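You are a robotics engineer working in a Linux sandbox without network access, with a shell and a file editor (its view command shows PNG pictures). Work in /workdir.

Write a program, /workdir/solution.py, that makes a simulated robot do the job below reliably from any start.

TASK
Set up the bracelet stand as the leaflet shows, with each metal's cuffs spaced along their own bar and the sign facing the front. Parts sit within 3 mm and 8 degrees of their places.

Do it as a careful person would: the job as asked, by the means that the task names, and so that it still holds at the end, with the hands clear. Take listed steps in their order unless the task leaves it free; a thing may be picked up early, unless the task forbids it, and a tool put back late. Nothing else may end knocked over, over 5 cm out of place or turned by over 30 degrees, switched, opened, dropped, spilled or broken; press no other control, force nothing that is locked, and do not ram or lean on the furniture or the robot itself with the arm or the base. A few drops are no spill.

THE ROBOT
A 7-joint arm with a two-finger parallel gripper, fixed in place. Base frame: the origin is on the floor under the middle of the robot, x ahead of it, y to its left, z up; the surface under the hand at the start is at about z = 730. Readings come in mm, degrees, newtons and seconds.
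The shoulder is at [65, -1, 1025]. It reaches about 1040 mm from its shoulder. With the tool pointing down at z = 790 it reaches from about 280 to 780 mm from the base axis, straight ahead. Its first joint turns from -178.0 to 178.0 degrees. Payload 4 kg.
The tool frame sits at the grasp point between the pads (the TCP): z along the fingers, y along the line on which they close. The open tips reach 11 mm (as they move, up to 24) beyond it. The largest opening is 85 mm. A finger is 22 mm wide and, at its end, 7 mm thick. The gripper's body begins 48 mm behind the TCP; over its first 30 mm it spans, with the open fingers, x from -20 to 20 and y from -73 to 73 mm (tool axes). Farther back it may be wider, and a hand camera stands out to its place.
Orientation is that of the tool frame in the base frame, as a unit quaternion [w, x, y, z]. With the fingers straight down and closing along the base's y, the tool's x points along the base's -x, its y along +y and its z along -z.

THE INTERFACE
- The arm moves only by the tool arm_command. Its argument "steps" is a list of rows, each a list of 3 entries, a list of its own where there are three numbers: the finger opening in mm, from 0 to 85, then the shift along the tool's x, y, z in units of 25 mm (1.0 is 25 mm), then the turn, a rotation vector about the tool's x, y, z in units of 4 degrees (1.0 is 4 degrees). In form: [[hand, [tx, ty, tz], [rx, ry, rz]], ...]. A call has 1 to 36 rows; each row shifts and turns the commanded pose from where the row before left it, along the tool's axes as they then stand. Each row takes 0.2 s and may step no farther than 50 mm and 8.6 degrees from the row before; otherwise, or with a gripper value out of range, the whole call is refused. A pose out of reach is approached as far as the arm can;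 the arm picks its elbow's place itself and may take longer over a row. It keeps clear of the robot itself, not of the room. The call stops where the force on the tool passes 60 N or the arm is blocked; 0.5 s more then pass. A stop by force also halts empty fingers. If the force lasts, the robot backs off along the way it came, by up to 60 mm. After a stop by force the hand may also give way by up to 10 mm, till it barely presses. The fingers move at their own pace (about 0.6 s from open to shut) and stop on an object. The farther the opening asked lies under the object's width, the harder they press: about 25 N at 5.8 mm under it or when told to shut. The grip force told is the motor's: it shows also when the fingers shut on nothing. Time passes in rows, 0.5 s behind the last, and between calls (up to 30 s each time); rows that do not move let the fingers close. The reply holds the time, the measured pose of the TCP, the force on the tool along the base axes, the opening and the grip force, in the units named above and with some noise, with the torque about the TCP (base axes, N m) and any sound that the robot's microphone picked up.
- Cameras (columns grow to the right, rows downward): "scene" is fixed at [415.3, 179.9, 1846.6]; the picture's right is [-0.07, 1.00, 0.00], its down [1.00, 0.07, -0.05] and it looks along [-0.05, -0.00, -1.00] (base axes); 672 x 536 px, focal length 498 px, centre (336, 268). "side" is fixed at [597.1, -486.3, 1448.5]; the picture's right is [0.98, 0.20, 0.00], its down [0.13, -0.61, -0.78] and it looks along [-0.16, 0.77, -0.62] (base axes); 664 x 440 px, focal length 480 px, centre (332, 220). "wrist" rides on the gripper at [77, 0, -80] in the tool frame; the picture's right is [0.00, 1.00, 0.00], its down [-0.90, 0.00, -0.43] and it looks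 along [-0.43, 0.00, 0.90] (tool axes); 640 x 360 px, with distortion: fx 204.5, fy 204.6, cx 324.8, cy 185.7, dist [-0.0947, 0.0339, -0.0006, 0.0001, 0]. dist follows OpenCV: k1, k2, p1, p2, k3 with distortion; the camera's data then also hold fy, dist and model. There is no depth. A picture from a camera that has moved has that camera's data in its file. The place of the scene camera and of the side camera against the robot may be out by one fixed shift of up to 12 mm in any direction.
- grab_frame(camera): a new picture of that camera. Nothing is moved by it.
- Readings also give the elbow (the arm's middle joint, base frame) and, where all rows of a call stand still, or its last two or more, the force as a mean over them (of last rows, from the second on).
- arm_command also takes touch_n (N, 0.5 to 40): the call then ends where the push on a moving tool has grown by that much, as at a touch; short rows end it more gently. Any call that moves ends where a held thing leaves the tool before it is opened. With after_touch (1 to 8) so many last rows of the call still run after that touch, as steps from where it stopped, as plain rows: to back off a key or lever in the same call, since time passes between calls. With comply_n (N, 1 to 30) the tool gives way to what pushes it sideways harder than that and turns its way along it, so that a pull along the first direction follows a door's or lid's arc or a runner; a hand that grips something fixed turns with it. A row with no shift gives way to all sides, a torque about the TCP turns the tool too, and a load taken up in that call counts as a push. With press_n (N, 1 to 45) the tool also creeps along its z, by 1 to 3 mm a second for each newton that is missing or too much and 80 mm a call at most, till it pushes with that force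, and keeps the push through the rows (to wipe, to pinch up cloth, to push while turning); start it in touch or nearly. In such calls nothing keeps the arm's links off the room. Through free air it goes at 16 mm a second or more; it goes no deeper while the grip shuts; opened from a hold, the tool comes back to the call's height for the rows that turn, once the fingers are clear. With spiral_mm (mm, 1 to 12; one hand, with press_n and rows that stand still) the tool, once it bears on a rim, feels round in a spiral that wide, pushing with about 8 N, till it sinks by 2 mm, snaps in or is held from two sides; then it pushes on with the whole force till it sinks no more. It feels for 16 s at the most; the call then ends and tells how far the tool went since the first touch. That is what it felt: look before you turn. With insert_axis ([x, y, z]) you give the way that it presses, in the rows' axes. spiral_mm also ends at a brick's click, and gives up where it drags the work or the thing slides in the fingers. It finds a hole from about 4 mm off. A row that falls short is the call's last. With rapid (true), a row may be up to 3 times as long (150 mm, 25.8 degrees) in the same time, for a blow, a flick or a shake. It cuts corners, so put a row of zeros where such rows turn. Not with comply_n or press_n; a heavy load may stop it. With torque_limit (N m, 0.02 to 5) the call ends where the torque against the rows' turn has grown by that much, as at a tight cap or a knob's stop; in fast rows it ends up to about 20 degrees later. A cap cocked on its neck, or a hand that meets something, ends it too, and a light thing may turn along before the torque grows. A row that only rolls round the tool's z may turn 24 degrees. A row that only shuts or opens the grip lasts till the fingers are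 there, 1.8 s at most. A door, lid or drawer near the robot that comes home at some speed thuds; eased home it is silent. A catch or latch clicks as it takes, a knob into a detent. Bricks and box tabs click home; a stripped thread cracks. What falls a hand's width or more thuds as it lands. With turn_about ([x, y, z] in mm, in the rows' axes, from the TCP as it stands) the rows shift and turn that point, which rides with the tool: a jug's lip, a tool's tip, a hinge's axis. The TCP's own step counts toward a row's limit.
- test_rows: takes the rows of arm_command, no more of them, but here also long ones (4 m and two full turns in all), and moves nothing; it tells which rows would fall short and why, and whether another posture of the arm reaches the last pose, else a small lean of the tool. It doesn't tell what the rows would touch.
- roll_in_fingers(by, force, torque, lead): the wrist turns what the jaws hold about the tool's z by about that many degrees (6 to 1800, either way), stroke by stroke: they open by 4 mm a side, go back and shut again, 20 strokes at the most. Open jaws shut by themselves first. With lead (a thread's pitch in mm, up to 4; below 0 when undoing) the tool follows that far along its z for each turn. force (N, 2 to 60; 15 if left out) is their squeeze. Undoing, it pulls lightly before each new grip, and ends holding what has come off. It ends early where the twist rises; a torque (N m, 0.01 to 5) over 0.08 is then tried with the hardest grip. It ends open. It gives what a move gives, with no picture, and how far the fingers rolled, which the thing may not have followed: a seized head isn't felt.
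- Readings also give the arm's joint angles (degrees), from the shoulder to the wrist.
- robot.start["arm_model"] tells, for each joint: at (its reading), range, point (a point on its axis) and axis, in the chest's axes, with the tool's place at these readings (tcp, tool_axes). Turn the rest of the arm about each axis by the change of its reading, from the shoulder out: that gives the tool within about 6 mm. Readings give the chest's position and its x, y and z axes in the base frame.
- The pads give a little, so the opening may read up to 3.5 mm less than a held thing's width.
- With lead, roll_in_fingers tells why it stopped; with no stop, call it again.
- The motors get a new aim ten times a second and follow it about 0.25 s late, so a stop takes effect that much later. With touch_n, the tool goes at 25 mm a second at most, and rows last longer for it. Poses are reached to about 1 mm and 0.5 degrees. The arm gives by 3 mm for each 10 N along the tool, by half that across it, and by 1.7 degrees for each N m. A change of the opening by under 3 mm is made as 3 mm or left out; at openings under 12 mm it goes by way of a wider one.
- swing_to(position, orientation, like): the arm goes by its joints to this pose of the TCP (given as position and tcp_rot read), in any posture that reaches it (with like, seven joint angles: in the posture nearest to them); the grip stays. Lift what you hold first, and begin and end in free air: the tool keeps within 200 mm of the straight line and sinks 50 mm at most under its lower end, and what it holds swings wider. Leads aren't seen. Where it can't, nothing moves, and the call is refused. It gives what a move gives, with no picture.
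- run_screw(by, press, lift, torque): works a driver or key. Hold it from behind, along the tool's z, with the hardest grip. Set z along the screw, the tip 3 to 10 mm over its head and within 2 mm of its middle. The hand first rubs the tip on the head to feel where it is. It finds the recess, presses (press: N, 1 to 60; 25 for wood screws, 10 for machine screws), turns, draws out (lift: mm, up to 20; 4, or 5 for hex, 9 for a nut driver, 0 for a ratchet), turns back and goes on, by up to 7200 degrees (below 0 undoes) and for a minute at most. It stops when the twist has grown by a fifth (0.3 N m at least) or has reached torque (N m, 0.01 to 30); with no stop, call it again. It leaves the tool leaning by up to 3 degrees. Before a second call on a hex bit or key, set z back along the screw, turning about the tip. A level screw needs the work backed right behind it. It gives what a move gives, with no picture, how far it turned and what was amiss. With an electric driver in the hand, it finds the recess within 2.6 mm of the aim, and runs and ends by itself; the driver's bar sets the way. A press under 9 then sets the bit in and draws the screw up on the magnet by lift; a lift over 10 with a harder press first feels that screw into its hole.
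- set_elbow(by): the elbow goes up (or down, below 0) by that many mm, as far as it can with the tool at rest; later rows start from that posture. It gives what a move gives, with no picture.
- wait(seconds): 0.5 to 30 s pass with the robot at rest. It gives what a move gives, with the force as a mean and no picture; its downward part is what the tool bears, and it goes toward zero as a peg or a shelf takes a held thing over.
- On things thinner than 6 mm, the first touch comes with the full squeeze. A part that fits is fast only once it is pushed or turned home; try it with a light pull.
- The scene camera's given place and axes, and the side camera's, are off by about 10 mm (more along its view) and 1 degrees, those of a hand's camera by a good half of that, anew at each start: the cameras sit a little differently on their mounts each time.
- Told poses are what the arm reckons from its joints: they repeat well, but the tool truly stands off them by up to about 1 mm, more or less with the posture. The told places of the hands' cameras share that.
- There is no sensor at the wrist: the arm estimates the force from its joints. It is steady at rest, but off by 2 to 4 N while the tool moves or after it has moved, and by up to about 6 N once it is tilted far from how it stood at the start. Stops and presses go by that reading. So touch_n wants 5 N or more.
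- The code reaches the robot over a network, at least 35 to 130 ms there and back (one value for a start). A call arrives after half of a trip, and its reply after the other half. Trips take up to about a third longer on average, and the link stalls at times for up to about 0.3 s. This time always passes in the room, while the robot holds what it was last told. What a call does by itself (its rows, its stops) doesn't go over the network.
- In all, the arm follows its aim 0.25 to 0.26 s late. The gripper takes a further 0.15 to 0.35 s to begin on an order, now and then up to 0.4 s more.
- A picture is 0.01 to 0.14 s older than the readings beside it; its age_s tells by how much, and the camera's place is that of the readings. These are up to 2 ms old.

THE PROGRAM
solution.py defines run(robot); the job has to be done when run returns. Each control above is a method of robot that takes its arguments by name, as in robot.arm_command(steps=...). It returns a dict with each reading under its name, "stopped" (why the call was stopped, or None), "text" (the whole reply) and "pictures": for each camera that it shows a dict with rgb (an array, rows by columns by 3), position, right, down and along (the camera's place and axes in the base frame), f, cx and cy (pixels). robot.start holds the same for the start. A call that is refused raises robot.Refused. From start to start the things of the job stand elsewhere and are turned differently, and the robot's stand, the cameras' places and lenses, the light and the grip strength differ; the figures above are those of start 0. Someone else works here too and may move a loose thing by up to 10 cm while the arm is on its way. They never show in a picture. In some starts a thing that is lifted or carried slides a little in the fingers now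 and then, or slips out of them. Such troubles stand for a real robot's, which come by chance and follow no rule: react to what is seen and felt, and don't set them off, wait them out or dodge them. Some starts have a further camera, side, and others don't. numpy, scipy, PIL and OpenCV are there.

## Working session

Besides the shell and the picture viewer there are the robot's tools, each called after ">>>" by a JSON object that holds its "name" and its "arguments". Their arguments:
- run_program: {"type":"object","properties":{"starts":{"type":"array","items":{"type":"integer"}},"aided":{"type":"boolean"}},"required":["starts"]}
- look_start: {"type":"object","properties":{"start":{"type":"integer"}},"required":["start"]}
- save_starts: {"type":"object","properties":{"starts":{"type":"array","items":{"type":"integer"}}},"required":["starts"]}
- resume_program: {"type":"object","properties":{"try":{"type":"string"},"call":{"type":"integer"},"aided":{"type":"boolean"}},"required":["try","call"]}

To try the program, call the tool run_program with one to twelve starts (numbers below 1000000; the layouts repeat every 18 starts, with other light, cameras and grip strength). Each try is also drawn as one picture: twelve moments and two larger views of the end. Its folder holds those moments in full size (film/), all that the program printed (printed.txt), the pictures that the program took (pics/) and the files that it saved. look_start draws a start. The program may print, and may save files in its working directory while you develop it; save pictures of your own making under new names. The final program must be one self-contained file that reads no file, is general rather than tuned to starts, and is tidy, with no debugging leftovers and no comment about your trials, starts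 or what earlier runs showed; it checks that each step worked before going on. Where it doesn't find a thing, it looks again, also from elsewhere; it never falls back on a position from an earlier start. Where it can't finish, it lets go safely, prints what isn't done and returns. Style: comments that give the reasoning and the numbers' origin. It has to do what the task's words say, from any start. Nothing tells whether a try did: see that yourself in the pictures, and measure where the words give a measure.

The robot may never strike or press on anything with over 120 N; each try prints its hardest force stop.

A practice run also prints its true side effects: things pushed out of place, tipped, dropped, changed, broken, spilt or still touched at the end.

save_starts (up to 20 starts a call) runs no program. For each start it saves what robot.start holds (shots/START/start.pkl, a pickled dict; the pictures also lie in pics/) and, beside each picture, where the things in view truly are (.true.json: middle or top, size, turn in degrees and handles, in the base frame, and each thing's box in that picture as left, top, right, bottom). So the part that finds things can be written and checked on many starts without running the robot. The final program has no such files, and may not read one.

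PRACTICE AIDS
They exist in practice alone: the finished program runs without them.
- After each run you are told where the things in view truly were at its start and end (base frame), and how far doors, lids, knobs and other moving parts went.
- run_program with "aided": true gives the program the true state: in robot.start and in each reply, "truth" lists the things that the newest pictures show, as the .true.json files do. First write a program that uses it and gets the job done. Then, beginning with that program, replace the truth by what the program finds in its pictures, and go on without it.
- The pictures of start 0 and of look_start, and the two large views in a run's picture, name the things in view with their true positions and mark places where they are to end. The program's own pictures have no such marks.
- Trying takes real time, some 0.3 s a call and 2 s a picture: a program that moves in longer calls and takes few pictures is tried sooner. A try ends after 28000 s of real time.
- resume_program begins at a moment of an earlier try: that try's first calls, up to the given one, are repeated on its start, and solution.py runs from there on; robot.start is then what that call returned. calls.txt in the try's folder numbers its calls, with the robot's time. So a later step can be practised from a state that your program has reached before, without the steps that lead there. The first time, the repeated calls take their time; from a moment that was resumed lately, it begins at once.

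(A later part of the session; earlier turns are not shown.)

```bash
cd /workdir && cat src/f_parts.py
```

```text
# ---------------------------------------------------------------- the parts

# The tool's pose in the part's frame, the part's thickness there, and the opening around it.
Grip = collections.namedtuple("Grip", "T width opening")

TILTS = (0, 10, -10, 18, -18, 26, -26, 34, -34, 45, -45, 39, -39, 51, -51)
CORNERS = ((1, -1), (-1, 1), (-1, -1), (1, 1))


def pinch(frame, tips, tilt, width, spare=12):
    """Closes along the frame's y, coming down its z, with the middle of the tips at that point."""
    return Grip(frame @ pose(tips) @ hand_down(0, tilt) @ up(-tip_reach(width)), width, width + spare)


def flat_pinches(frames, width, height, asides=(0,)):
    """Grips on something so high that lies flat about the frames' origins.

    The lowest corner of the 22 mm wide tips stays 1.5 mm over what it lies on. Taken with the
    hand leaning by 45 degrees one way, it stands upright when the hand leans the other way.
    """
    return [pinch(frame, (0.2 * tilt + aside, 0, 11 * np.sin(np.radians(abs(tilt))) + 1.5 - height / 2),
                  tilt, width) for aside in asides for tilt in TILTS for frame in frames]


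def lying(axis):
    """The two turns that lay a flat part, with its faces across this axis (x or y), on either face."""
    return [turn(np.cross(axis, Z), angle) for angle in (90, -90)]


def corner_first(place, corner, leans):
    """The way of a tenon into a slot that has only half a mm to spare on each side.

    The part leans, so that one corner of the tenon is lowest. That corner dips in 2 mm short of
    the slot's corner and slides there, a little too far: the arm gives, and the slot's walls set
    the place. Then the part comes upright about that corner.
    """
    tip = apply(place, corner)
    sx, sy = np.sign(tip[:2] - place[:2, 3])
    mouth = 0 if over(BOARD, *tip[:2]) else HOLDER_TOP

    def at(share, aside, depth):
        lean = turn(Y, sx * leans[0] * share) @ turn(X, -sy * leans[1] * share)
        return shift(tip[0] + sx * aside, tip[1] + sy * aside, mouth - depth) @ lean @ pose(-tip) @ place

    return [at(1, -2, -28), at(1, -2, -5), at(1, -2, 2), at(1, 1.2, 2.5), at(0, 0.8, 3.5), at(0, 0, 4.5)]


def straight_down(place, heights=(40, 10, 0.8)):
    return [up(height) @ place for height in heights]


class Thing:
    """Something loose on the table. T is its pose or, while it is lost, where it was last."""

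    def __init__(self, name, shape, T=None):
        self.name, self.shape, self.T, self.lost = name, shape, T, T is None
        self.cached = (None, [])

    def solids(self):
        if not self.lost and self.cached[0] is not self.T:
            self.cached = (self.T, [s.moved(self.T) for s in self.shape.solids])
        return [] if self.lost else self.cached[1]


class Part(Thing):
    """A part of the stand. Each kind tells, besides its shape:

    twins: the turns that it may as well have in its place;
    play, seated_play: how far it may be off along and about its own axes, when it stands as in
        the kit and when it is in its place;
    axis, leans: its axis (a plate's normal), and how that may lean, the likely leans first;
    spins, fine_spins: its turns about the axis that change its outline much, or only in detail;
    stances: the spins that set one of its edges on the ground;
    racks, lies: its places in the kit, and its turns when laid on the table, for changing grips;
    grips(T): the ways to hold it when it is at T, the best first;
    ways_out(T): paths that may lift it clear;
    way_in(place, attempt): its poses from over a place to where it is let go.
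    """
    twins, spins, stances, fine_spins, racks = HALF_TURN, (0,), (0,), (0,), ()
    seated_play = (0.5, 0.5, 2, 1, 1, 1)
    good_fit = 0.62                                  # share of edge points on edges; 0.8 to 1 is usual
    wall = None                                      # points that show its metal, if that matters
    push = 8                                         # N, at which its way in is given up
    caught = 6                                       # mm short of its place, it can only drop home
    snug = 0                                         # mm of room that its place lacks for any grip
    overlook = 55                                    # mm over the grip, the part shows past the tips

    def __init__(self, name, T=None):
        super().__init__(name, self.shape, T)
        self.metal = self.colour = None              # its tint as first seen, and as last seen
        self.stood_at = T                            # its last pose out of the hand
        self.begun = False
        self.failed = []                             # poses of the tool that did not get hold of it

    def slack(self):
        """Once it is out of the kit's order, one picture adds little to those that found it."""
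        return self.play if lean_of(self.T[:3, 2]) < 3 else (0.7, 0.7, 0.7, 1, 1, 1)

    def ways_out(self, T):
        return [[up(self.overlook) @ T]]

    def is_slot(self, place):
        return clearance(apply(place, self.shape.skin), FIXTURES.solids, 0) < -3

    def off(self, place):
        """By how many mm and degrees it misses that place."""
        middle = pose(self.shape.middle)
        return min((apart(self.T @ twin @ middle, place @ middle) for twin in self.shape.twins),
                   key=lambda miss: miss[1])

    def is_at(self, place):
        """The task allows 3 mm and 8 degrees; the rest is for the error of the measurement."""
        return not self.lost and np.all(np.less(self.off(place), (2.3, 6)))


class Side(Part):
    shape, twins, play, overlook, push = SIDE, (np.eye(4),), (1.5, 1.5, 1, 1, 1, 1), 72, 22
    axis, spins, lies = X, range(0, 360, 6), lying(X)
    stances = (0, 28, -28, 90, -90, 154, -154, 180)
    leans = ((90, 83, 97, 76, 104), (0, 180, 9, 171), (17, 163), (*range(25, 70, 7), *range(113, 158, 7)))

    def grips(self, T):
        # On the middle step, near over the centre of mass; the high step passes under the palm.
        grips = [pinch(shift(0, 12, 76) @ turn(Z, yaw), (0, 0, 0), tilt, 9, 13)
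                 for tilt in TILTS for yaw in (90, -90)]
        # Lying, it fits between the fingers only across its high step and across its low end.
        for site, width in ((shift(0, 58, 112), 54), (shift(0, -76, 35) @ turn(X, 90), 70)):
            grips += flat_pinches([site @ face @ half for face in self.lies for half in HALF_TURN], width, 9)
        return grips

    def way_in(self, place, attempt):
        if not self.is_slot(place):
            return straight_down(place)
        # Seen edge-on, a swing between the pads hardly shows; later attempts allow for one.
        sx, sy = CORNERS[attempt % 4]
        swung = place @ up(90) @ turn(X, (0, 2, -2, 4, -4)[attempt % 5]) @ up(-90)
        return corner_first(swung, (4.5 * sx, 60 * sy, -TAB_DEPTH), (6, 3)) + [swung]


class Bar(Part):
    shape, twins, play, seated_play = BAR, BAR.twins, (3, 3, 0.5, 6, 0.3, 2), (2, 0.5, 2, 1, 1, 0.3)
    axis, fine_spins, lies = X, range(0, 90, 15), (np.eye(4),)
    leans = ((90, 84), (78, 71, 64), (56, 48, 40, 30, 20))

    def grips(self, T):
        # Off the middle towards the camera, which then has the near end in view. If it has
        # rolled, the hand leans in the end so that the square ends meet their notches.
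        frames = [roll @ half for roll in levelled(T, X) for half in HALF_TURN]
        return [pinch(frame, (along, 0, -6), tilt, 2 * BAR_RADIUS, 14) for tilt in TILTS[:7]
                for along in (25, 50, 0, -50, 80, -80) for frame in frames]

    def way_in(self, place, attempt):
        # The notches' chamfers lead it in across; lengthwise the velvet has 1.5 mm to spare.
        return straight_down(shift((0, 1.5, -1.5, 3, -3)[attempt % 5], 0, 0) @ place, (45, 20, 0.3))


class Cuff(Part):
    shape, twins, snug, overlook = CUFF, HALF_TURN, 2, 62
    good_fit = 0.5                                   # its edges fade where it mirrors the ground
    play, seated_play = (3, 0.3, 0.3, 0.5, 2, 4), (2, 1, 0.5, 3, 2, 3)
    axis, fine_spins, lies = X, range(0, 360, 20), [np.eye(4)] + lying(X)
    leans = ((0, 90, 76), (15, 30, 45, 60))
    racks = [shift(u, v, RAIL_TOP + CUFF_WALL - CUFF_RADIUS) for v in RACK_V for u in RACK_PLACES]
    wall = CUFF_RADIUS * np.array([heading(90, angle) for angle in range(-30, 211, 6)])

    def grips(self, T):
        # Edge to edge on the front of the arc: over the top the fingers would meet the bar.
        grips = [pinch(turn(Z, yaw), (-26 + 0.45 * min(tilt, 0), 0, -8 - 0.25 * abs(tilt)), tilt, CUFF_WIDTH)
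                 for yaw in (90, -90) for tilt in (0, 5, -5, 10, -10, 15, 20, 25, 30)]
        # Rolled, it is taken edge to edge wherever the hand gets at its wall.
        for tilt, at, yaw in itertools.product((0, 20, -20, 40, -40, 60, -60, 80, -80),
                                               (0, 25, -25, 50, -50, 75, -75, 100, -100), (90, -90)):
            grips.append(pinch(turn(X, at) @ up(CUFF_RADIUS - 1) @ turn(X, tilt) @ turn(Z, yaw),
                               (0, 0, -7), 0, CUFF_WIDTH))
        # Flat or on its back, it is taken across a diameter that keeps clear of its gap.
        spins = [turn(X, angle) for angle in (0, 20, -20, 40, -40)]
        spins += [spin for spin in levelled(T, X) if spin[1, 1] > 0.7]
        for spin in spins:
            grips += flat_pinches([spin @ face @ half for face in lying(X) for half in HALF_TURN],
                                  2 * CUFF_RADIUS, CUFF_WIDTH)
        return grips

    def ways_out(self, T):
        # Rolled on a rail or bar, it is first lifted till that is at its centre, then drawn off.
        return super().ways_out(T) + [[up(lift) @ T, up(lift) @ T @ up(38), up(self.overlook) @ T @ up(38)]
                                      for lift in (23, 15)]

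    def way_in(self, place, attempt):
        # The gap passes the bar with 3 mm to spare on either side. Let go, the cuff settles by
        # half a mm to the front, where it was held.
        aside = shift(0, (0, 2.5, -2.5, 5, -5)[attempt % 5], 0)
        return straight_down(aside @ place, (74, 57, 22)) + straight_down(shift(0, 0.5, 0) @ place, (12, 0.3))


class Post(Part):
    shape, twins, play, overlook, push = POST, POST.twins, (1, 1, 0.5, 0.5, 0.5, 0.01), 66, 22
    axis, fine_spins, lies, good_fit = Z, range(0, 90, 15), (np.eye(4),), 0.5
    leans = ((0,), (68, 80, 92, 104), (14, 28, 42, 56, 116, 130))

    def grips(self, T):
        # By its shaft, just over the flange; if it lies, also across the shaft.
        spins = levelled(T, Z)
        if lean_of(T[:3, 2]) < 15:
            spins += [turn(Z, yaw) for yaw in range(0, 360, 15)]
        grips = [pinch(spin, (0, 0, 14 + 0.2 * abs(tilt)), tilt, 16.6, 20) for tilt in TILTS for spin in spins]
        return grips + [pinch(spin, (4 * np.sign(tilt), 0, 27), tilt, 16.6, 12) for spin in spins[:2]
                        for tilt in (90, -90, 70, -70, 110, -110, 130, -130)]

    def way_in(self, place, attempt):
        if not self.is_slot(place):
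            return straight_down(place)
        # The peg may be turned by 4 degrees at most; later attempts try to either side.
        sx, sy = CORNERS[attempt % 4]
        turned = place @ turn(Z, (0, 4, -4, 8, -8)[attempt % 5])
        return corner_first(turned, (6.9 * sx, 6.9 * sy, -PEG_DEPTH), (6, 6)) + [turned]


class Ring(Part):
    shape, play, seated_play = RING, (0.8, 0.8, 0.3, 0.3, 0.3, 0.01), (0.3, 0.3, 1, 1, 1, 0.01)
    twins = [turn(Z, angle) @ flip for angle in range(0, 360, 15) for flip in RING.twins]
    axis, leans, lies, caught = Z, ((0,), (35, 60, 90)), (np.eye(4),), 30
    good_fit = 0.38                                  # its edges lie too close together to be told apart
    wall = 11 * np.array([heading(angle) for angle in range(0, 360, 10)])

    def off(self, place):
        return apart(self.T, place)[0], 90 - abs(90 - lean_of(self.T[:3, 2]))

    def grips(self, T):
        # A leaning ring is taken across its level diameter.
        frames = self.twins if abs(T[2, 2]) > 0.97 else [
            spin @ flip for spin in levelled(T, Z) for flip in RING.twins]
        return flat_pinches(frames, 22, RING_HEIGHT, (0, -5, 5))

    def way_in(self, place, attempt):
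        return straight_down(place, (85 - place[2, 3], 68 - place[2, 3], 0.5))


class Sign(Part):
    shape, twins, play, push, caught = SIGN, (np.eye(4),), (1.5, 1, 1, 1.5, 0.5, 1), 22, 2.5
    axis, spins, lies = Y, range(0, 180, 8), [np.eye(4)] + lying(Y)
    leans, stances = ((0, 90, 80, 10), (19, 30, 40, 50, 60, 70)), (0, 90)
    # A lying sign cannot be taken by its faces: it is first stood on end in its holder.
    racks = [shift(*SIGN_HOLDER, MAT_Z) @ half @ stance for half in HALF_TURN for stance in (
        np.eye(4), shift(-21, 0, 70) @ turn(Y, 90), shift(21, 0, 70) @ turn(Y, -90))]

    def grips(self, T):
        # By its top edge, between two cuffs: the copper cuffs hang only 10 mm behind it.
        grips = [pinch(half, (along + 0.5 * tilt, 0, 42 - 7 + 0.1 * abs(tilt)), tilt, 6, 7)
                 for tilt in (0, 4, -4, 8, -8, 12, -12, 16, -16) for along in (27.5, -27.5) for half in HALF_TURN]
        grips += [pinch(half, (-np.sign(tilt) * 52, 0, 26), tilt, 6) for tilt in TILTS[9:] for half in HALF_TURN]
        # Lying, across its width; less deep if it slopes, for the sake of the lower finger.
        frames = [shift(along, 0, 21) @ face @ half
                  for along in (0, 30, -30) for face in lying(Y) for half in HALF_TURN]
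        return grips + flat_pinches(frames, 42, 6) + flat_pinches(frames, 42, 3)

    def way_in(self, place, attempt):
        if not self.is_slot(place):
            return straight_down(place)
        # In the stand the knuckles would meet the front bar any deeper, so it drops the rest.
        corners = [(x, y, z) for x in (70, -70) for y in (-3, 3) for z in (0, 42)]
        lowest = sorted(corners, key=lambda corner: np.round(apply(place, corner)[[2, 1]]).tolist())
        return corner_first(place, lowest[attempt % 2], (2, 3))
```

```bash
cd /workdir && cat src/h_plan.py
```

```text
# ---------------------------------------------------------------- planning a move

AMPLE_ROOM = 4
LEAST_ROOM = -1.5                                    # the hand's solids are a little generous
HANDY_REACH = (380, 680)                             # from the robot's axis, most grips can be had
MOST_LEAN = 57                                       # degrees; beyond, the wrist gets near the table

# Take the part with grip, lift it along way_out and set it at place, with so much room for the hand.
Move = collections.namedtuple("Move", "room grip way_out place")


def backed(tool, distance):
    """The tool drawn upwards in the plane of its pads, so that open fingers slide off a part."""
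    closing = tool[:3, 1]
    return pose(distance * unit(Z - closing[2] * closing)) @ tool


def lean_of_hand(tool):
    return lean_of(-tool[:3, 2])


class Planner:
    """Finds grips and moves for one part, among the other things as they now lie."""

    def __init__(self, bench, part):
        self.bench, self.part, self.obstacles = bench, part, bench.obstacles([part])
        self.rooms = {}

    def hand_room(self, poses, opening):
        return self.bench.room(poses, opening, self.obstacles, spacing=4, enough=AMPLE_ROOM + 1)

    def room_for(self, grip, way):
        """The open hand's clearance along a way that ends at the part, less a little if awkward."""
        key = np.round(way, 2).tobytes()
        if key not in self.rooms:
            self.rooms[key], joints = -np.inf, self.bench.posture(way[-1])
            if joints is not None and self.bench.posture(way[0]) is not None:
                # The tips come close to the ground by design: there they only must not touch it.
                room = self.hand_room([backed(way[-1], 3)] + way[:-1], grip.opening)
                if room > LEAST_ROOM and self.hand_room(way[-1:], grip.width) > min(room - 1, 0.7):
                    self.rooms[key] = room - abs(joints[6]) / 250 - lean_of_hand(way[-1]) / 200
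        return self.rooms[key]

    def end_of(self, grip, place):
        """The room that this grip has at place, and the twin of place where it has the most."""
        best = (-np.inf, place)
        for end in (place @ twin for twin in self.part.twins):
            if lean_of_hand(end @ grip.T) < MOST_LEAN:
                way = [T @ grip.T for T in self.part.way_in(end, 0)]
                room = self.room_for(grip, [backed(way[-1], self.part.overlook)] + way)
                if room > best[0] + 0.01:
                    best = (room, end)
        return best

    def way_out(self, T):
        """The first of the part's ways out on which it catches on nothing, or None."""
        points = self.part.shape.edges[:, :3]
        allowed = clearance(apply(T, points), self.obstacles, 0) - 1
        for way in self.part.ways_out(T):
            if all(clearance(apply(on, points), self.obstacles, 0) > allowed
                   for on in along_path([T] + way, 3)):
                return way
        return None

    def move(self, T, place, way_out):
        """The first of the part's grips with ample room at T and at place, else the one with the most."""
        part, best = self.part, Move(LEAST_ROOM, None, None, None)
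        for grip in part.grips(T) if way_out else ():
            tool = T @ grip.T
            if (lean_of_hand(tool) > MOST_LEAN
                    or all(lean_of_hand(place @ twin @ grip.T) > MOST_LEAN for twin in part.twins)
                    or any(np.all(np.less(apart(tool, other), 9)) for other in part.failed)):
                continue
            way = [on @ grip.T for on in way_out[::-1]] + [backed(tool, by) for by in (part.overlook, 20, 0)]
            room = self.room_for(grip, way)
            if room > best.room:
                room_there, end = self.end_of(grip, place)
                room = min(room, room_there + part.snug)
                if room > best.room:
                    best = Move(room, grip, way_out, end)
                if room > AMPLE_ROOM:
                    break
        return best if best.grip else None

    def open_places(self, lies):
        """The most open spot of level ground for the part, for each of these turns and 8 headings."""
        shape, places = self.part.shape, []
        solids = self.bench.solids([self.part]) + FIXTURES.solids[2:] + SURROUNDINGS[1:]
        u, v = np.meshgrid(*map(np.arange, *WORK_AREA, (10, 10)))
        level = ground(u, v).astype(np.float32)
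        spots = np.c_[u.ravel(), v.ravel(), level.ravel() + 5]
        room = np.min([s.distance(spots) for s in solids], axis=0).reshape(u.shape)
        room = np.float32(np.minimum(room, 90) * over(TABLE, u, v, -30))
        if shape.radius < 80:                        # a small or thin part could drop into a slot
            room *= ~over(BOARD, u, v)
        reach = np.linalg.norm(apply(self.bench.frame, spots)[:, :2], axis=1).reshape(u.shape)
        for lie, yaw in itertools.product(lies, range(0, 360, 45)):
            T = turn(Z, yaw) @ lie @ pose(-shape.middle)
            skin, footprint = apply(T, shape.skin), np.zeros((25, 25), np.uint8)
            footprint[tuple(np.round(skin[:, 1::-1].T / 10).astype(int) + 12)] = 1
            free = cv2.erode(room, footprint, borderValue=0) * (np.clip(reach, *HANDY_REACH) == reach)
            free *= cv2.erode(level, footprint) == cv2.dilate(level, footprint)
            if free.max() > 8:
                spot = spots[np.argmax(free - abs(reach - np.mean(HANDY_REACH)) / 30)]
                places.append(pose(spot) @ up(-5 - skin[:, 2].min()) @ T)
        return places

    def plan(self, place):
        """The part's next move: to place if some grip allows that, else to where it can be taken
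        anew, on the way with the fewest such stops. None if there is no way."""
        part, way_out = self.part, self.way_out(self.part.T)
        direct = self.move(part.T, place, way_out)
        if direct or not way_out:
            return direct
        # A part that has fallen into a tight spot may first have to be lifted out just as it lies.
        as_it_lies = [pose(rotation=part.T[:3, :3])] if lean_of(part.T[:3, 2]) > 15 else []
        stops = [T for T in part.racks if clearance(apply(T, part.shape.skin), self.bench.solids([part])) > 15]
        stops, ends = [(T, self.way_out(T)) for T in stops + self.open_places([*part.lies, *as_it_lies])], [place]
        while ends:
            waiting, nearer = [], []
            for T, way in stops:
                if any(self.move(T, end, way) for end in ends):
                    nearer.append(T)
                    first = self.move(part.T, T, way_out)
                    if first:
                        return first
                else:
                    waiting.append((T, way))
            stops, ends = waiting, nearer
        return None

    def slides(self):
        """Level shifts that the part is free to make, those that take it most into the open first."""
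        part, skin = self.part, apply(self.part.T, self.part.shape.skin)
        walls = [s for s in self.obstacles if s.bounds[1, 2] > skin[:, 2].min() + 3]
        gap, own_yaw = clearance(skin, self.obstacles, 0), np.degrees(np.arctan2(part.T[1, 0], part.T[0, 0]))

        def worth(points):
            reach = np.linalg.norm(apply(self.bench.frame, points.mean(axis=0))[:2])
            space = np.min([s.distance(points) for s in walls], axis=0)
            return np.minimum(space, 50).mean() - abs(reach - np.clip(reach, *HANDY_REACH)) / 15

        found = []
        for yaw in range(0, 360, 15) if gap > -4 else ():    # deeper in a solid, it stands in a holder
            best = (worth(skin) + 0.5, None)
            for distance in range(5, 111, 5):
                by = distance * heading(own_yaw + yaw)
                on_table = over(TABLE, *(skin + by)[:, :2].T, -30).all()
                if not on_table or clearance(skin + by, self.obstacles, 0) < gap - 1.5:
                    break
                best = max(best, (worth(skin + by) - distance / 40, by), key=lambda slide: slide[0])
            found.append(best)
        return [by for _, by in sorted(found, key=lambda slide: -slide[0]) if by is not None]

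    def push(self, by):
        """The path of the shut fingers that pushes the part by that shift, low down and in line
        with its middle, so that it neither tips nor turns much; or None."""
        bench, part, ahead = self.bench, self.part, unit(by)
        skin, middle = apply(part.T, part.shape.skin), apply(part.T, part.shape.middle)
        heights = np.arange(skin[:, 2].min() + 4, skin[:, 2].max() - 2, 6)[:5]
        for height, tilt, aside in itertools.product(heights, (0, 20, -20), (90, -90, 0, 180)):
            yaw = np.degrees(np.arctan2(by[1], by[0])) + aside
            tool = shift(*middle[:2], height) @ hand_down(yaw, tilt) @ up(-tip_reach(0))
            hand = apply(tool, hand_skin(0, 4))
            hand = hand[hand[:, 2] < skin[:, 2].max() + 1]
            back = next((back for back in np.arange(part.shape.radius + 60, 0, -3)
                         if clearance(hand - back * ahead, part.solids(), 1) < 1), None)
            if back:
                start, end = pose(-(back + 7) * ahead) @ tool, pose(by - back * ahead) @ tool
                path = [up(60) @ start, start, end, pose(-6 * ahead) @ end, pose(60 * Z - 6 * ahead) @ end]
                if (self.hand_room(path, 0) > 1 and all(bench.posture(T) is not None for T in path)
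                        and bench.room(along_path(path[:2], 10), 0, part.solids(), spacing=4) > 2
                        and self.hand_room(along_path(path, 10), 0) > 1):
                    return path
        return None
```

```bash
cd /workdir && cat src/i_job.py
```

```text
# ---------------------------------------------------------------- taking and setting a part

def fit_in_hand(bench, view, start):
    """The held part's pose in the tool as the view shows it, and how well it fits.

    Between the pads it can slide down, and swing if it is held beside its middle.
    """
    part, tool = bench.held, bench.tool
    at_pads = turn(Y, np.degrees(np.arctan2(-tool[2, 0], -tool[2, 2])))              # z points down
    lever = apply(inverse(at_pads) @ start, part.shape.middle)[0]
    T, share, seen = refit(bench, part, [view], tool @ start,
                           (0.2, 0.3, 3, 0.3, 3 if abs(lever) > 8 else 0.4, 0.3),
                           axes=inverse(start) @ at_pads)
    log('  in hand', to_twist(inverse(tool) @ T @ inverse(bench.in_hand)), round(share, 2), seen, bench.arm.width)  # DBG
    return inverse(tool) @ T, share


def follow_slide(bench):
    """Compares the held part with how it looked when taken: the errors of the fit cancel in that."""
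    view, (then, share_then), skin = bench.look(), bench.as_seen, bench.held.shape.skin
    now, share = fit_in_hand(bench, view, bench.in_hand)
    for drop in (5, 10):
        if share < 0.75 * share_then:
            lower = pose(-drop * bench.tool[2, :3]) @ bench.in_hand
            now, share = max((now, share), fit_in_hand(bench, view, lower), key=lambda fit: fit[1])
    if share < 0.5 * share_then:
        bench.load = np.vstack([apply(turn(Y, swing), bench.load) for swing in range(-90, 91, 30)])
        raise Trouble(f"the {bench.held.name} has shifted in the fingers")
    slide = from_twist(to_twist(now @ inverse(then)) * (1, 0, 1, 0, 1, 0))           # along the pads
    if np.linalg.norm(apply(slide @ then, skin) - apply(then, skin), axis=1).max() > 2:
        log('  slid', to_twist(now @ inverse(then)))  # DBG
        bench.in_hand, bench.as_seen = slide @ bench.in_hand, (slide @ then, share_then)
        bench.load = apply(bench.in_hand, skin)


def let_go(bench):
    """Opens the fingers and draws them off."""
    part, tool = bench.held, bench.tool
    bench.arm.set_fingers(bench.grip.opening)
    part.T, bench.held = tool @ bench.in_hand, None
    part.stood_at = part.T
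    bench.move([backed(tool, part.overlook)], 15)


def put_back(bench):
    """Frees the hand after a trouble: lowers the part the way it came, as far as it goes."""
    part, way = bench.held, bench.way_out[::-1]
    if min(apart(bench.tool, T)[0] for T in along_path(way, 3)) > 8:
        bench.travel(way[0])
    bench.move([T for T in way if T[2, 3] < bench.tool[2, 3] + 1] or way[-1:], 10, touch=8)
    let_go(bench)
    part.lost, part.failed = True, part.failed + [way[-1]]


def fetch(bench, part, move):
    """Takes the part and lifts it clear."""
    arm, grip = bench.arm, move.grip
    part.stood_at = part.T
    bench.travel(backed(part.T @ grip.T, part.overlook), grip.opening)
    T, share, _ = refit(bench, part, [bench.look()], part.T, part.slack())
    log(part.name, 'at', to_twist(T), 'moved', to_twist(inverse(part.T) @ T), round(share, 2))  # DBG
    if share < part.good_fit:
        part.lost = True
        raise Trouble(f"the {part.name} is not where it was")
    way_out = [on @ inverse(part.T) @ T @ grip.T for on in [part.T] + move.way_out]
    part.T, part.begun, at = T, True, way_out[0]
    above = backed(at, part.overlook)
    touched = bench.move([above, backed(at, 8)], 12, touch=8) or bench.move([at], 5, touch=8)
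    log('  down', touched, to_twist(inverse(at) @ bench.tool), arm.reading['ft_force'], arm.reading['joint angles'])  # DBG
    if touched and bench.tool[2, 3] > at[2, 3] + 2.5:
        bench.move([above], 12)
        part.lost, part.failed = True, part.failed + [at]
        raise Trouble(f"the fingers met something at the {part.name}")
    arm.set_fingers(0)
    # The pads centre the part between them; otherwise it stays where it was.
    beside = to_twist(inverse(bench.tool) @ at)
    bench.held, bench.grip, bench.way_out = part, grip, way_out
    bench.in_hand = shift(beside[0], 0, beside[2]) @ inverse(grip.T)
    bench.load = apply(bench.in_hand, part.shape.skin)
    bench.as_seen = fit_in_hand(bench, bench.view(bench.picture()), bench.in_hand)
    if not bench.fingers_hold(grip) or bench.as_seen[1] < 0.6 * part.good_fit:
        width = arm.width
        let_go(bench)
        part.lost = True
        raise Trouble(f"the fingers, at {width:.0f} mm, do not hold the {part.name} as they should")
    if bench.move(way_out[1:], 12, touch=7):         # more would lift the mat's end
        raise Trouble(f"the {part.name} catches on something")
    follow_slide(bench)


def seat(bench, part, place):
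    """Sets the held part in the place, trying a little differently where it meets a rim."""
    for attempt in range(5):
        way = part.way_in(place, attempt)
        bench.travel(way[0] @ inverse(bench.in_hand))
        follow_slide(bench)
        tools = [T @ inverse(bench.in_hand) for T in way]
        touched = bench.move(tools[:2], 12, touch=8) or bench.move(tools[2:], 3, touch=part.push)
        short = bench.tool[2, 3] - tools[-1][2, 3]
        log('  seat', attempt, touched, (bench.tool - tools[-1])[:3, 3], bench.arm.reading['ft_force'], bench.arm.reading['joint angles'])  # DBG
        if short < part.caught:
            return let_go(bench)
        bench.move([up(tools[0][2, 3] - bench.tool[2, 3]) @ bench.tool], 10)
    raise Trouble(f"the {part.name} does not go into its place")


def nudge(bench, cuff, place):
    """Shifts a cuff on its bar, if there is a grip for that: drawn off askew, it may lift the bar."""
    move = Planner(bench, cuff).move(cuff.T, place, [up(2.5) @ cuff.T])
    if move:
        place = min((place @ twin for twin in cuff.twins), key=lambda twin: apart(twin, cuff.T)[1])
        log('plan nudge', cuff.name, round(move.room, 1), move.grip.width, to_twist(place))  # DBG
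        fetch(bench, cuff, move)
        bench.move([T @ inverse(bench.in_hand) for T in straight_down(place, (2.5, 0.3))], 2, touch=8)
        let_go(bench)
        inspect(bench, cuff, place)
    return bool(move)


def shove(bench, part):
    """Pushes a part that lies too hemmed in for any grip into the open. Tells whether it could try."""
    planner = Planner(bench, part)
    for by in planner.slides():
        path = planner.push(by)
        if path:
            log('plan shove', part.name, by, to_twist(path[1]))  # DBG
            bench.travel(path[0])
            part.lost = True
            if bench.move(path[1:2], 10, touch=7) or bench.move(path[2:3], 5, touch=10):
                log('  shove touched', bench.tool[:3, 3] - path[1][:3, 3])  # DBG
                path[3:] = [pose(-2 * unit(by)) @ bench.tool, up(60) @ bench.tool]
            else:
                part.T = part.stood_at = pose(by) @ part.T
            bench.move(path[3:], 12)
            return True
    return False


def inspect(bench, part, place):
    """Measures a part that has been set at place; from low down too, if it seems not to be there."""
    views = [bench.look()]
    for more in (True, True, False):
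        T, share, seen = refit(bench, part, views, place, part.seated_play)
        log('  inspect', part.name, to_twist(inverse(place) @ T), round(share, 2), seen, bench.arm.reading['clock'])  # DBG
        part.T = part.stood_at = T
        if more and (share < part.good_fit or not part.is_at(place)):
            views += low_look(bench, part, apply(place, part.shape.middle), views[1:])
        else:
            break
    part.lost = share < part.good_fit


def carry(bench, part, place):
    """Makes the part's next move towards place. Tells whether there is one."""
    if isinstance(part, Cuff) and part.off(place)[0] < 15 and nudge(bench, part, place):
        return True
    if isinstance(part, Post) and lean_of(part.T[:3, 2]) < 15:
        turn_of_peg(bench, part)
    if isinstance(part, Sign):
        read_sign(bench, part)
    move = Planner(bench, part).plan(place)
    if move:
        log('plan', part.name, round(move.room, 1), move.grip.width, len(move.way_out), to_twist(move.place))  # DBG
        fetch(bench, part, move)
        seat(bench, part, move.place)
        inspect(bench, part, move.place)
    return bool(move)


# ---------------------------------------------------------------- the job

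# One step of the leaflet: parts that are all alike, and their places in the order of filling.
Step = collections.namedtuple("Step", "parts places")


def note_metal(bench, part, views):
    part.metal = tint(bench, part, views) if part.colour is None else part.colour
    if part.metal is None:
        part.metal = tint(bench, part, low_look(bench, part, part.T[:3, 3], []))
    if part.metal is None:
        raise Stuck(f"the metal of a {part.name} is not to be made out")


def survey(bench):
    """Finds the kit, and returns the leaflet's steps."""
    sides = [Side("side", shift(*place, MAT_Z + TAB_DEPTH)) for place in SIDE_HOLDERS]
    bars = [Bar("bar", shift(u, v, MAT_Z + BAR_RADIUS) @ turn(Z, 90)) for u, v in BAR_PLACES]
    cuffs = [Cuff("cuff", T) for T in Cuff.racks]
    sign, post, rings = Sign("sign", Sign.racks[0]), Post("post"), [Ring("ring"), Ring("ring")]
    leaflet = Thing("leaflet", LEAFLET, shift(50, 230, TABLE_Z))
    bench.things = [*sides, *bars, *cuffs, sign, leaflet, post, *rings]
    pictures = [find_stand(bench)] + tour(bench)
    share = bench.calibrate(pictures)
    if share < 0.7:                                  # over 0.9 is usual
        pictures += tour(bench, 40)
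        if bench.calibrate(pictures) < 0.7:
            raise Stuck("the kit does not look as it should")
    log('survey', round(share, 2), to_twist(bench.frame), to_twist(bench.mount_error))  # DBG
    views = [bench.view(picture) for picture in pictures]
    find_leaflet(bench, leaflet, views)
    for part in (*sides, *bars, *cuffs, sign):
        part.T, share, _ = refit(bench, part, nearest(views, part.T[:3, 3], 4), part.T, part.play)
        part.lost = share < part.good_fit
        if share < 0.7: log('  kit', part.name, to_twist(part.T), round(share, 2))  # DBG
    for part in (post, *rings):
        search(bench, part, views, WORK_AREA, 42 if part is post else 12)
    find_all(bench)
    for part in (*cuffs, *rings):
        note_metal(bench, part, views)
    log('metals', [c.metal.round(2).tolist() for c in sorted(cuffs, key=lambda c: -c.metal[0]) + rings])  # DBG
    # Copper is the reddest of the metals and aluminium the least; brass is yellower than silver.
    cuffs.sort(key=lambda cuff: -cuff.metal[0])
    rings.sort(key=lambda ring: -ring.metal[1])
    steps = [Step(sides, [shift(u, 0, 0) for u in (SLOT_U, -SLOT_U)]),
             Step(bars, [shift(0, v, floor + BAR_END / 2) for v, floor in NOTCHES])]
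    for k in (2, 1, 0):
        (v, floor), row = NOTCHES[k], sorted(cuffs[3 * k:3 * k + 3], key=lambda cuff: cuff.T[1, 3])
        hanging = floor + BAR_END / 2 + BAR_RADIUS + CUFF_WALL - CUFF_RADIUS
        steps.append(Step(row, [shift(u, v, hanging) for u in CUFF_PLACES]))
        for cuff in row:
            cuff.name = CUFF_METALS[k] + " cuff"
    steps.append(Step([post], [shift(*HOLE, 0)]))
    for k, (ring, metal) in enumerate(zip(rings, ("brass", "silver"))):
        ring.name = metal + " ring"
        steps.append(Step([ring], [shift(*HOLE, FLANGE_TOP + (k + 0.5) * RING_HEIGHT)]))
    return steps + [Step([sign], [shift(0, SIGN_V, -SIGN_DEPTH)])]


def empty_places(step):
    return [place for place in step.places if not any(part.is_at(place) for part in step.parts)]


def advance(bench, step):
    """Brings one of the step's parts nearer to the first of its empty places."""
    place = empty_places(step)[0]
    spare = [part for part in step.parts if not any(part.is_at(other) for other in step.places)]
    spare.sort(key=lambda part: not part.begun)
    if not any(carry(bench, part, place) for part in spare) and not any(shove(bench, part) for part in spare):
        raise Stuck(f"there is no room to grip the {spare[0].name}")


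def do_step(bench, step):
    """Fills the step's places; after any trouble it frees the hand, looks again and goes on."""
    for _ in range(8 + 3 * len(step.places)):
        try:
            if bench.held:
                put_back(bench)
            find_all(bench)
            if not empty_places(step):
                return
            advance(bench, step)
        except Trouble as trouble:
            print(f"Trouble: {trouble}.")
            log('TROUBLE', trouble, bench.tool[:3, 3], bench.arm.reading['clock'])  # DBG
    raise Stuck("the troubles do not end")


def review(bench):
    """Looks over the finished stand for parts that have left their places since."""
    recheck(bench, look_around(bench, (30, 0, 60), 230, (10, 90, 170)))


def leave(bench):
    """Sets down what the hand still holds, and takes the hand up and clear."""
    for _ in range(2):
        try:
            if bench.held:
                put_back(bench)
        except Trouble:
            bench.way_out = [bench.tool, pose((*bench.tool[:2, 3], TABLE_Z + 25), bench.tool[:3, :3])][::-1]
    if bench.frame is not None and not bench.held:
        bench.visit(near_views(bench, BOARD[0], 430, 90))


def run(robot):
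    bench, steps = Bench(robot), []
    try:
        steps = survey(bench)
        for step in steps:
            do_step(bench, step)
        review(bench)
        for step in steps:
            do_step(bench, step)
    except (Stuck, robot.Refused) as reason:
        print(f"Stopped: {reason}.")
    leave(bench)
    missing = [step.parts[0].name for step in steps for _ in empty_places(step)] if steps else ["all parts"]
    print("Not in place: " + ", ".join(missing) + "." if missing else "The stand is set up.")
```

```bash
cd /workdir && cat src/g_survey.py
```

```text
# ---------------------------------------------------------------- finding things

WORK_AREA = np.array([(-530, -180), (595, 405)])     # the table, as far back as the arm reaches
LETTERS = 0.015      # the brightness varies by about 0.05 over lettering, by under 0.01 on a blank face


def near_views(bench, target, distance, yaw, tilt=0):
    """Viewpoints onto target, those most like the one asked for first."""
    choices = itertools.product(range(-180, 180, 15), range(-40, 50, 10), (0, 30, 60, 120))
    for by, new_tilt, farther in sorted(choices, key=lambda c: abs(c[0]) / 2 + abs(c[1] - tilt) + c[2] / 2):
        yield bench.viewpoint(target, distance + farther, yaw + by, new_tilt)


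def look_around(bench, target, distance, yaws):
    """Views of target from these sides, or from as near them as the arm gets."""
    views = []
    for yaw in yaws:
        if bench.visit(T for T in near_views(bench, target, distance, yaw, -15) if all(
                apart(T @ bench.mount, view.camera)[0] > distance / 4 for view in views)):
            views.append(bench.look())
    return views


def find_stand(bench):
    """Sets the frame to some mm. Returns a picture from high over the base board."""
    arm, pictures = bench.arm, bench.robot.start["pictures"]
    frame = find_mat(pictures.values())
    if not any(arm.face(share * arm.azimuth()) for share in (1, 0.7, 0.3)):
        raise Stuck("the arm does not get into its working posture")
    for azimuth in (0, 45, 0, -45):
        if frame is None and arm.face(azimuth):      # the arm may have hidden the mat: look past it
            frame = find_mat([bench.picture(camera) for camera in pictures])
    if frame is None:
        raise Stuck("the mat with the kit is not to be seen")
    bench.frame = bench.surveyed_frame = frame
    bench.visit(near_views(bench, BOARD[0], 430, 90))
    picture = bench.picture()
    closer = find_mat([picture])
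    if closer is not None and apart(closer, frame)[0] < 60:
        bench.frame = bench.surveyed_frame = closer
    return picture


def tour(bench, aside=0):
    """Pictures of the whole work area. They differ widely in direction, which is what tells the
    camera's error on its mount from an error in the stand's place."""
    pictures = []
    for u, v, yaw, tilt in ((-240, 30, 90, 0), (-90, 150, 170, -10), (-20, -60, 180, -20),
                            (110, 170, 90, 30), (340, 170, 45, 20), (440, 20, 45, 25),
                            (250, -70, 0, -10)):
        if bench.visit(near_views(bench, (u + aside, v, MAT_Z), 270, yaw + aside, tilt)):
            pictures.append(bench.picture())
    return pictures


def find_leaflet(bench, leaflet, views):
    """It stands behind the board, and the hand has to keep clear of it."""
    for view in views:
        view.explain(bench.solids([leaflet]))
    turns = [turn(Z, yaw) for yaw in range(-20, 21, 2)]
    fits = [fit(LEAFLET, T, views, [], (20, 20, 0.3, 1, 0.2, 4), reaches=(9, 6, 4, 2.5))
            for T in scan(LEAFLET, turns, views, [], (-90, 270, 100), (135, 455, 115), 5, 4)]
    leaflet.T = max(fits, key=lambda result: result[1])[0]


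def refit(bench, part, views, T, sigma, **options):
    """Fits the part from T. Returns the pose, the share of its edge points that fit, their number."""
    return fit(part.shape, T, views, bench.solids([part]) + FIXTURES.solids, sigma, **options)


def settled(part, T):
    """T set exactly upright or flat on the ground, if it is that to within the error of a fit."""
    axis, middle = T[:3, :3] @ part.axis, apply(T, part.shape.middle)
    off = (lean_of(axis) + 45) % 90 - 45
    level = pose(middle) @ turn(unit(np.cross(axis, Z)), off) @ pose(-middle) @ T
    points = apply(level, part.shape.skin)
    gap = np.min(points[:, 2] - ground(points[:, 0], points[:, 1]))
    return up(-gap) @ level if abs(gap) < 2.5 and abs(off) < min(12, 200 / part.shape.radius) else T


def candidates(bench, part, views, low, high, leans, count, guesses=()):
    """Poses with the part's middle between low and high, and their likeness, the best first."""
    shape, others = part.shape, bench.solids([part]) + FIXTURES.solids[2:]   # all but mat and board
    for view in views:
        view.explain(others)
    spacing = np.clip(shape.radius / 13, 2.5, 5)
    turns = orientations(part.axis, leans, np.degrees(3 * spacing / shape.radius), part.spins, part.stances)
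    found, obstacles = [], bench.obstacles([part])
    thick = [solid for solid in obstacles if solid.half.min() > 4.5]
    for T in [*guesses, *scan(shape, turns, views, thick, low, high, spacing, count)]:
        close = nearest(views, apply(T, shape.middle), 5)
        T = max((T @ turn(part.axis, spin) for spin in part.fine_spins),
                key=lambda spun: likeness(shape, spun, close, []))
        fitted = refit(bench, part, close, T, (4, 4, 4, 10, 10, 10), axes=pose(shape.middle),
                       reaches=(1.6 * spacing, spacing, 2, 1.5))[0]
        # It has to touch something and reach into nothing, to within the error of such a fit.
        for T in (T, fitted):
            gap = abs(clearance(apply(T, shape.edges[:, :3]), obstacles))
            if gap < 8:
                found.append((T, likeness(shape, T, close, others) - 0.015 * max(gap - 2, 0)))
    found.sort(key=lambda result: -result[1])
    middles = [apply(T, shape.middle) for T, _ in found]
    return [result for k, result in enumerate(found)
            if all(np.linalg.norm(middles[k] - better) > 20 for better in middles[:k])]


def confirm(bench, part, T):
    """Looks closely from three sides. If the part is about at T, notes its pose and returns True."""
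    shape, middle = part.shape, apply(T, part.shape.middle)
    views = look_around(bench, middle, 125 + 0.7 * shape.radius, (90, 210, -30))
    groups = [[lean for lean in leans if abs(lean - lean_of(T[:3, :3] @ part.axis)) < 65] for leans in part.leans]
    found = [result for leans in groups if leans
             for result in candidates(bench, part, views, middle - 12, middle + 12, leans, 4, [T])]
    for T, _ in sorted(found, key=lambda result: -result[1])[:1]:
        others = bench.solids() + FIXTURES.solids[2:]
        fits = [refit(bench, part, views, T @ turn(part.axis, spin), (1, 1, 1, 8, 8, 8),
                      axes=pose(shape.middle), reaches=(3, 2, 1.5))[0] for spin in part.fine_spins]
        T = settled(part, max(fits, key=lambda spun: likeness(shape, spun, views, others)))
        share, alike = refit(bench, part, views, T, None, reaches=())[1], likeness(shape, T, views, others)
        log('  confirm', part.name, to_twist(T), round(share, 2), round(alike, 2), len(views), round(clearance(apply(T, shape.edges[:, :3]), bench.obstacles([part])), 1))  # DBG
        if share > part.good_fit and alike > 0.24:        # likeness: over 0.3 if it is there, else under 0.2
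            if part.T is not None:
                T = min((T @ twin for twin in shape.twins), key=lambda twin: apart(twin, part.T)[1])
            part.T, part.lost = T, False
            part.colour = tint(bench, part, views)
    return not part.lost


def search(bench, part, views, area, top=140):
    """Seeks the part in the views, first as it likely lies. Tells whether it was found."""
    doubtful = []
    for leans in part.leans:
        found = candidates(bench, part, views, (*area[0], TABLE_Z + 3), (*area[1], top), leans,
                           int(20 + part.shape.radius / 2))
        log('  search', part.name, leans, [(*apply(T, part.shape.middle).round().tolist(), round(float(a), 2)) for T, a in found[:4]])  # DBG
        likely = [T for T, alike in found[:2] if alike > 0.26]
        if any(confirm(bench, part, T) for T in likely):
            return True
        doubtful += [result for result in found[len(likely):] if result[1] > 0.15]
    doubtful.sort(key=lambda result: -result[1])
    return any(confirm(bench, part, T) for T, _ in doubtful[:3])


def take_stock(bench, spot):
    """Looks around a spot after a trouble, and finds the mat anew: it lies loose. Returns the views."""
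    pictures = [view.picture for view in look_around(bench, (*spot[:2], 0), 300, (0, 90, 180, 270))]
    before = bench.surveyed_frame
    share = bench.calibrate(pictures, mount_too=False)
    if share < 0.6:
        bench.surveyed_frame = find_mat(pictures)
        if bench.surveyed_frame is None or bench.calibrate(pictures, mount_too=False) < 0.6:
            bench.frame = bench.surveyed_frame = before
            raise Stuck("the mat is not where it was")
    log('  stock', round(share, 2), to_twist(inverse(before) @ bench.frame))  # DBG
    for thing in bench.things:
        if thing.T is not None and not over(MAT, *thing.T[:2, 3]):
            thing.T = inverse(bench.frame) @ before @ thing.T
    return [bench.view(picture) for picture in pictures]


def recheck(bench, views):
    """Notes the parts that the views show to have left their places."""
    for part in bench.things:
        if isinstance(part, Part) and not part.lost:
            close = nearest(views, apply(part.T, part.shape.middle), 3)
            _, share, seen = refit(bench, part, close, part.T, (0.7, 0.7, 0.7, 1, 1, 1))
            part.lost = seen > 60 and share < 0.8 * part.good_fit
            if part.lost: log('  recheck', part.name, part.T[:3, 3], round(share, 2), seen)  # DBG


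def still_at(bench, part, T, views):
    """Whether the lost part is about at T after all, perhaps askew; notes its pose if so."""
    middle, leans = apply(T, part.shape.middle), lean_of(T[:3, :3] @ part.axis) + np.array([0, 7, -7, 14, -14])
    found = candidates(bench, part, views, middle - 25, middle + 25, leans, 12, [T])
    log('  still at', part.name, [(*apply(T, part.shape.middle).round().tolist(), round(float(a), 2)) for T, a in found[:2]])  # DBG
    return any(alike > 0.24 and confirm(bench, part, T) for T, alike in found[:1])


def find(bench, part):
    """Finds a lost part: where it last stood, around where it was lost, then all over the table."""
    if part.T is not None:
        spot = apply(part.T, part.shape.middle)
        views = take_stock(bench, spot)
        reach = 150 + part.shape.radius / 2
        found = still_at(bench, part, part.stood_at, views) or search(
            bench, part, views, np.clip([spot[:2] - reach, spot[:2] + reach], *WORK_AREA))
        recheck(bench, views)
        if found:
            return
    for aside in (40, -40):
        if search(bench, part, [bench.view(picture) for picture in tour(bench, aside)], WORK_AREA, 80):
            return
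    raise Stuck(f"the {part.name} is nowhere to be seen")


def find_all(bench):
    """Finds all lost parts. Where those have the same shape, their metals tell which is which."""
    found = []
    for _ in range(12):
        lost = [part for part in bench.things if part.lost]
        if not lost:
            break
        find(bench, lost[0])
        found.append(lost[0])
    else:
        raise Stuck("the parts do not stay where they are seen")
    for a, b in itertools.permutations(found, 2):
        if a.shape is b.shape and not any(tints is None for tints in (a.metal, b.metal, a.colour, b.colour)):
            if (a.metal - b.metal) @ (a.colour - b.colour) < 0:
                a.T, a.colour, b.T, b.colour = b.T, b.colour, a.T, a.colour


def tint(bench, part, views):
    """Logs of red over green and of green over blue on the part's outer wall, highlights aside."""
    if part.wall is None:
        return None
    points, colours = apply(part.T, part.wall), [np.zeros((0, 3))]
    outwards = unit(points - part.T[:3, 3])
    for view in nearest(views, part.T[:3, 3], 4):
        facing = (unit(view.eye - points) * outwards).sum(axis=1) > 0.3
        shown = points[facing & view.unhidden(points, bench.solids())]
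        colours.append(sample(view.image, view.project(shown)[0]) + 4)
    colours = np.vstack(colours)
    colours = colours[colours.max(axis=1) < 250]
    return np.median(np.log(colours[:, :2] / colours[:, 1:]), axis=0) if len(colours) > 4 else None


def low_look(bench, part, target, others):
    """A list of the view onto target from 25 degrees over the table, from another side than the
    other views; empty if the hand gets to no such place."""
    solids = [s for s in bench.solids([part]) + FIXTURES.solids[2:] if s.distance(target[None])[0] > 18]

    def viewpoints():
        for distance, tilt, yaw in itertools.product((130, 160, 200, 250), (-35, -25, -15), range(0, 360, 15)):
            eye, T = target + distance * heading(yaw, 25), hand_down(yaw, tilt)
            if all(unit(eye - target) @ unit(view.eye - target) < 0.85 for view in others) and not any(
                    solid.hides(target[None], eye, 10)[0] for solid in solids):
                yield pose(eye - (T @ bench.mount)[:3, 3]) @ T

    return [bench.look()] if bench.visit(viewpoints()) else []


def turn_of_peg(bench, post):
    """Fits the square peg of the standing post, which shows under the flange only from low down."""
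    views = []
    for _ in range(3):
        views += low_look(bench, post, post.T[:3, 3] - 7 * Z, views)
    T, share, _ = refit(bench, post, views, post.T, post.play)
    if views and share < post.good_fit:
        post.lost = True
        raise Trouble("the post is not where it was")
    others = bench.solids([post]) + FIXTURES.solids + [s.moved(T) for s in POST.solids[1:]]
    fits = [fit(PEG, T @ turn(Z, yaw), views, others, (0.2, 0.2, 0.2, 0.1, 0.1, 6), reaches=(2.5, 1.5, 1.5))
            for yaw in range(0, 90, 10)]
    log('  peg', len(views), round(share, 2), [(round(float(to_twist(f[0])[5] % 90)), round(f[1] * f[2])) for f in fits])  # DBG
    post.T = pose(T[:3, 3], max(fits, key=lambda result: result[1] * result[2])[0][:3, :3])


def lettering(bench, sign, T, views):
    """How much the brightness varies from letter to letter, on the two halves of the front that the
    sign would have at T; None if no view shows that face."""
    x, z = np.meshgrid(np.arange(-50, 50.0), np.r_[10:18, 25:33])
    points = apply(T, np.dstack([x, np.full_like(x, -3), z]))
    best, variation = 0.25, None
    for view in views:
        shown = view.unhidden(points.reshape(-1, 3), bench.solids([sign]) + FIXTURES.solids)
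        facing = shown.mean() * unit(view.eye - points[8, 50]) @ -T[:3, 1]
        if facing > best:
            patch = np.log(sample(view.image, view.project(points)[0]).sum(axis=2) + 10)
            detail = np.abs(cv2.blur(patch, (3, 3)) - cv2.blur(patch, (15, 3))) * shown.reshape(x.shape)
            best, variation = facing, [np.median(half) for half in np.split(detail, 2)]
    log('  lettering', round(best, 2), variation and np.round(variation, 4).tolist())  # DBG
    return variation


def read_sign(bench, sign):
    """Turns the sign's pose so that its lettering is at the front and in the upper half."""
    middle, back = pose(SIGN.middle), np.degrees(np.arctan2(sign.T[1, 1], sign.T[0, 1]))
    views = look_around(bench, apply(sign.T, SIGN.middle), 150, (back, back + 180))
    T, share, _ = refit(bench, sign, views, sign.T, sign.slack())
    if views and share < sign.good_fit:
        sign.lost = True
        raise Trouble("the sign is not where it was")
    flipped = T @ turn(Z, 180)
    front, rear = (lettering(bench, sign, side, views) for side in (T, flipped))
    if (rear and max(rear) > LETTERS) or (front and max(front) < LETTERS and not rear):
        T, front = flipped, rear
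    if front and front[0] > max(LETTERS, front[1]):
        T = T @ middle @ turn(Y, 180) @ inverse(middle)
    sign.T = T
```

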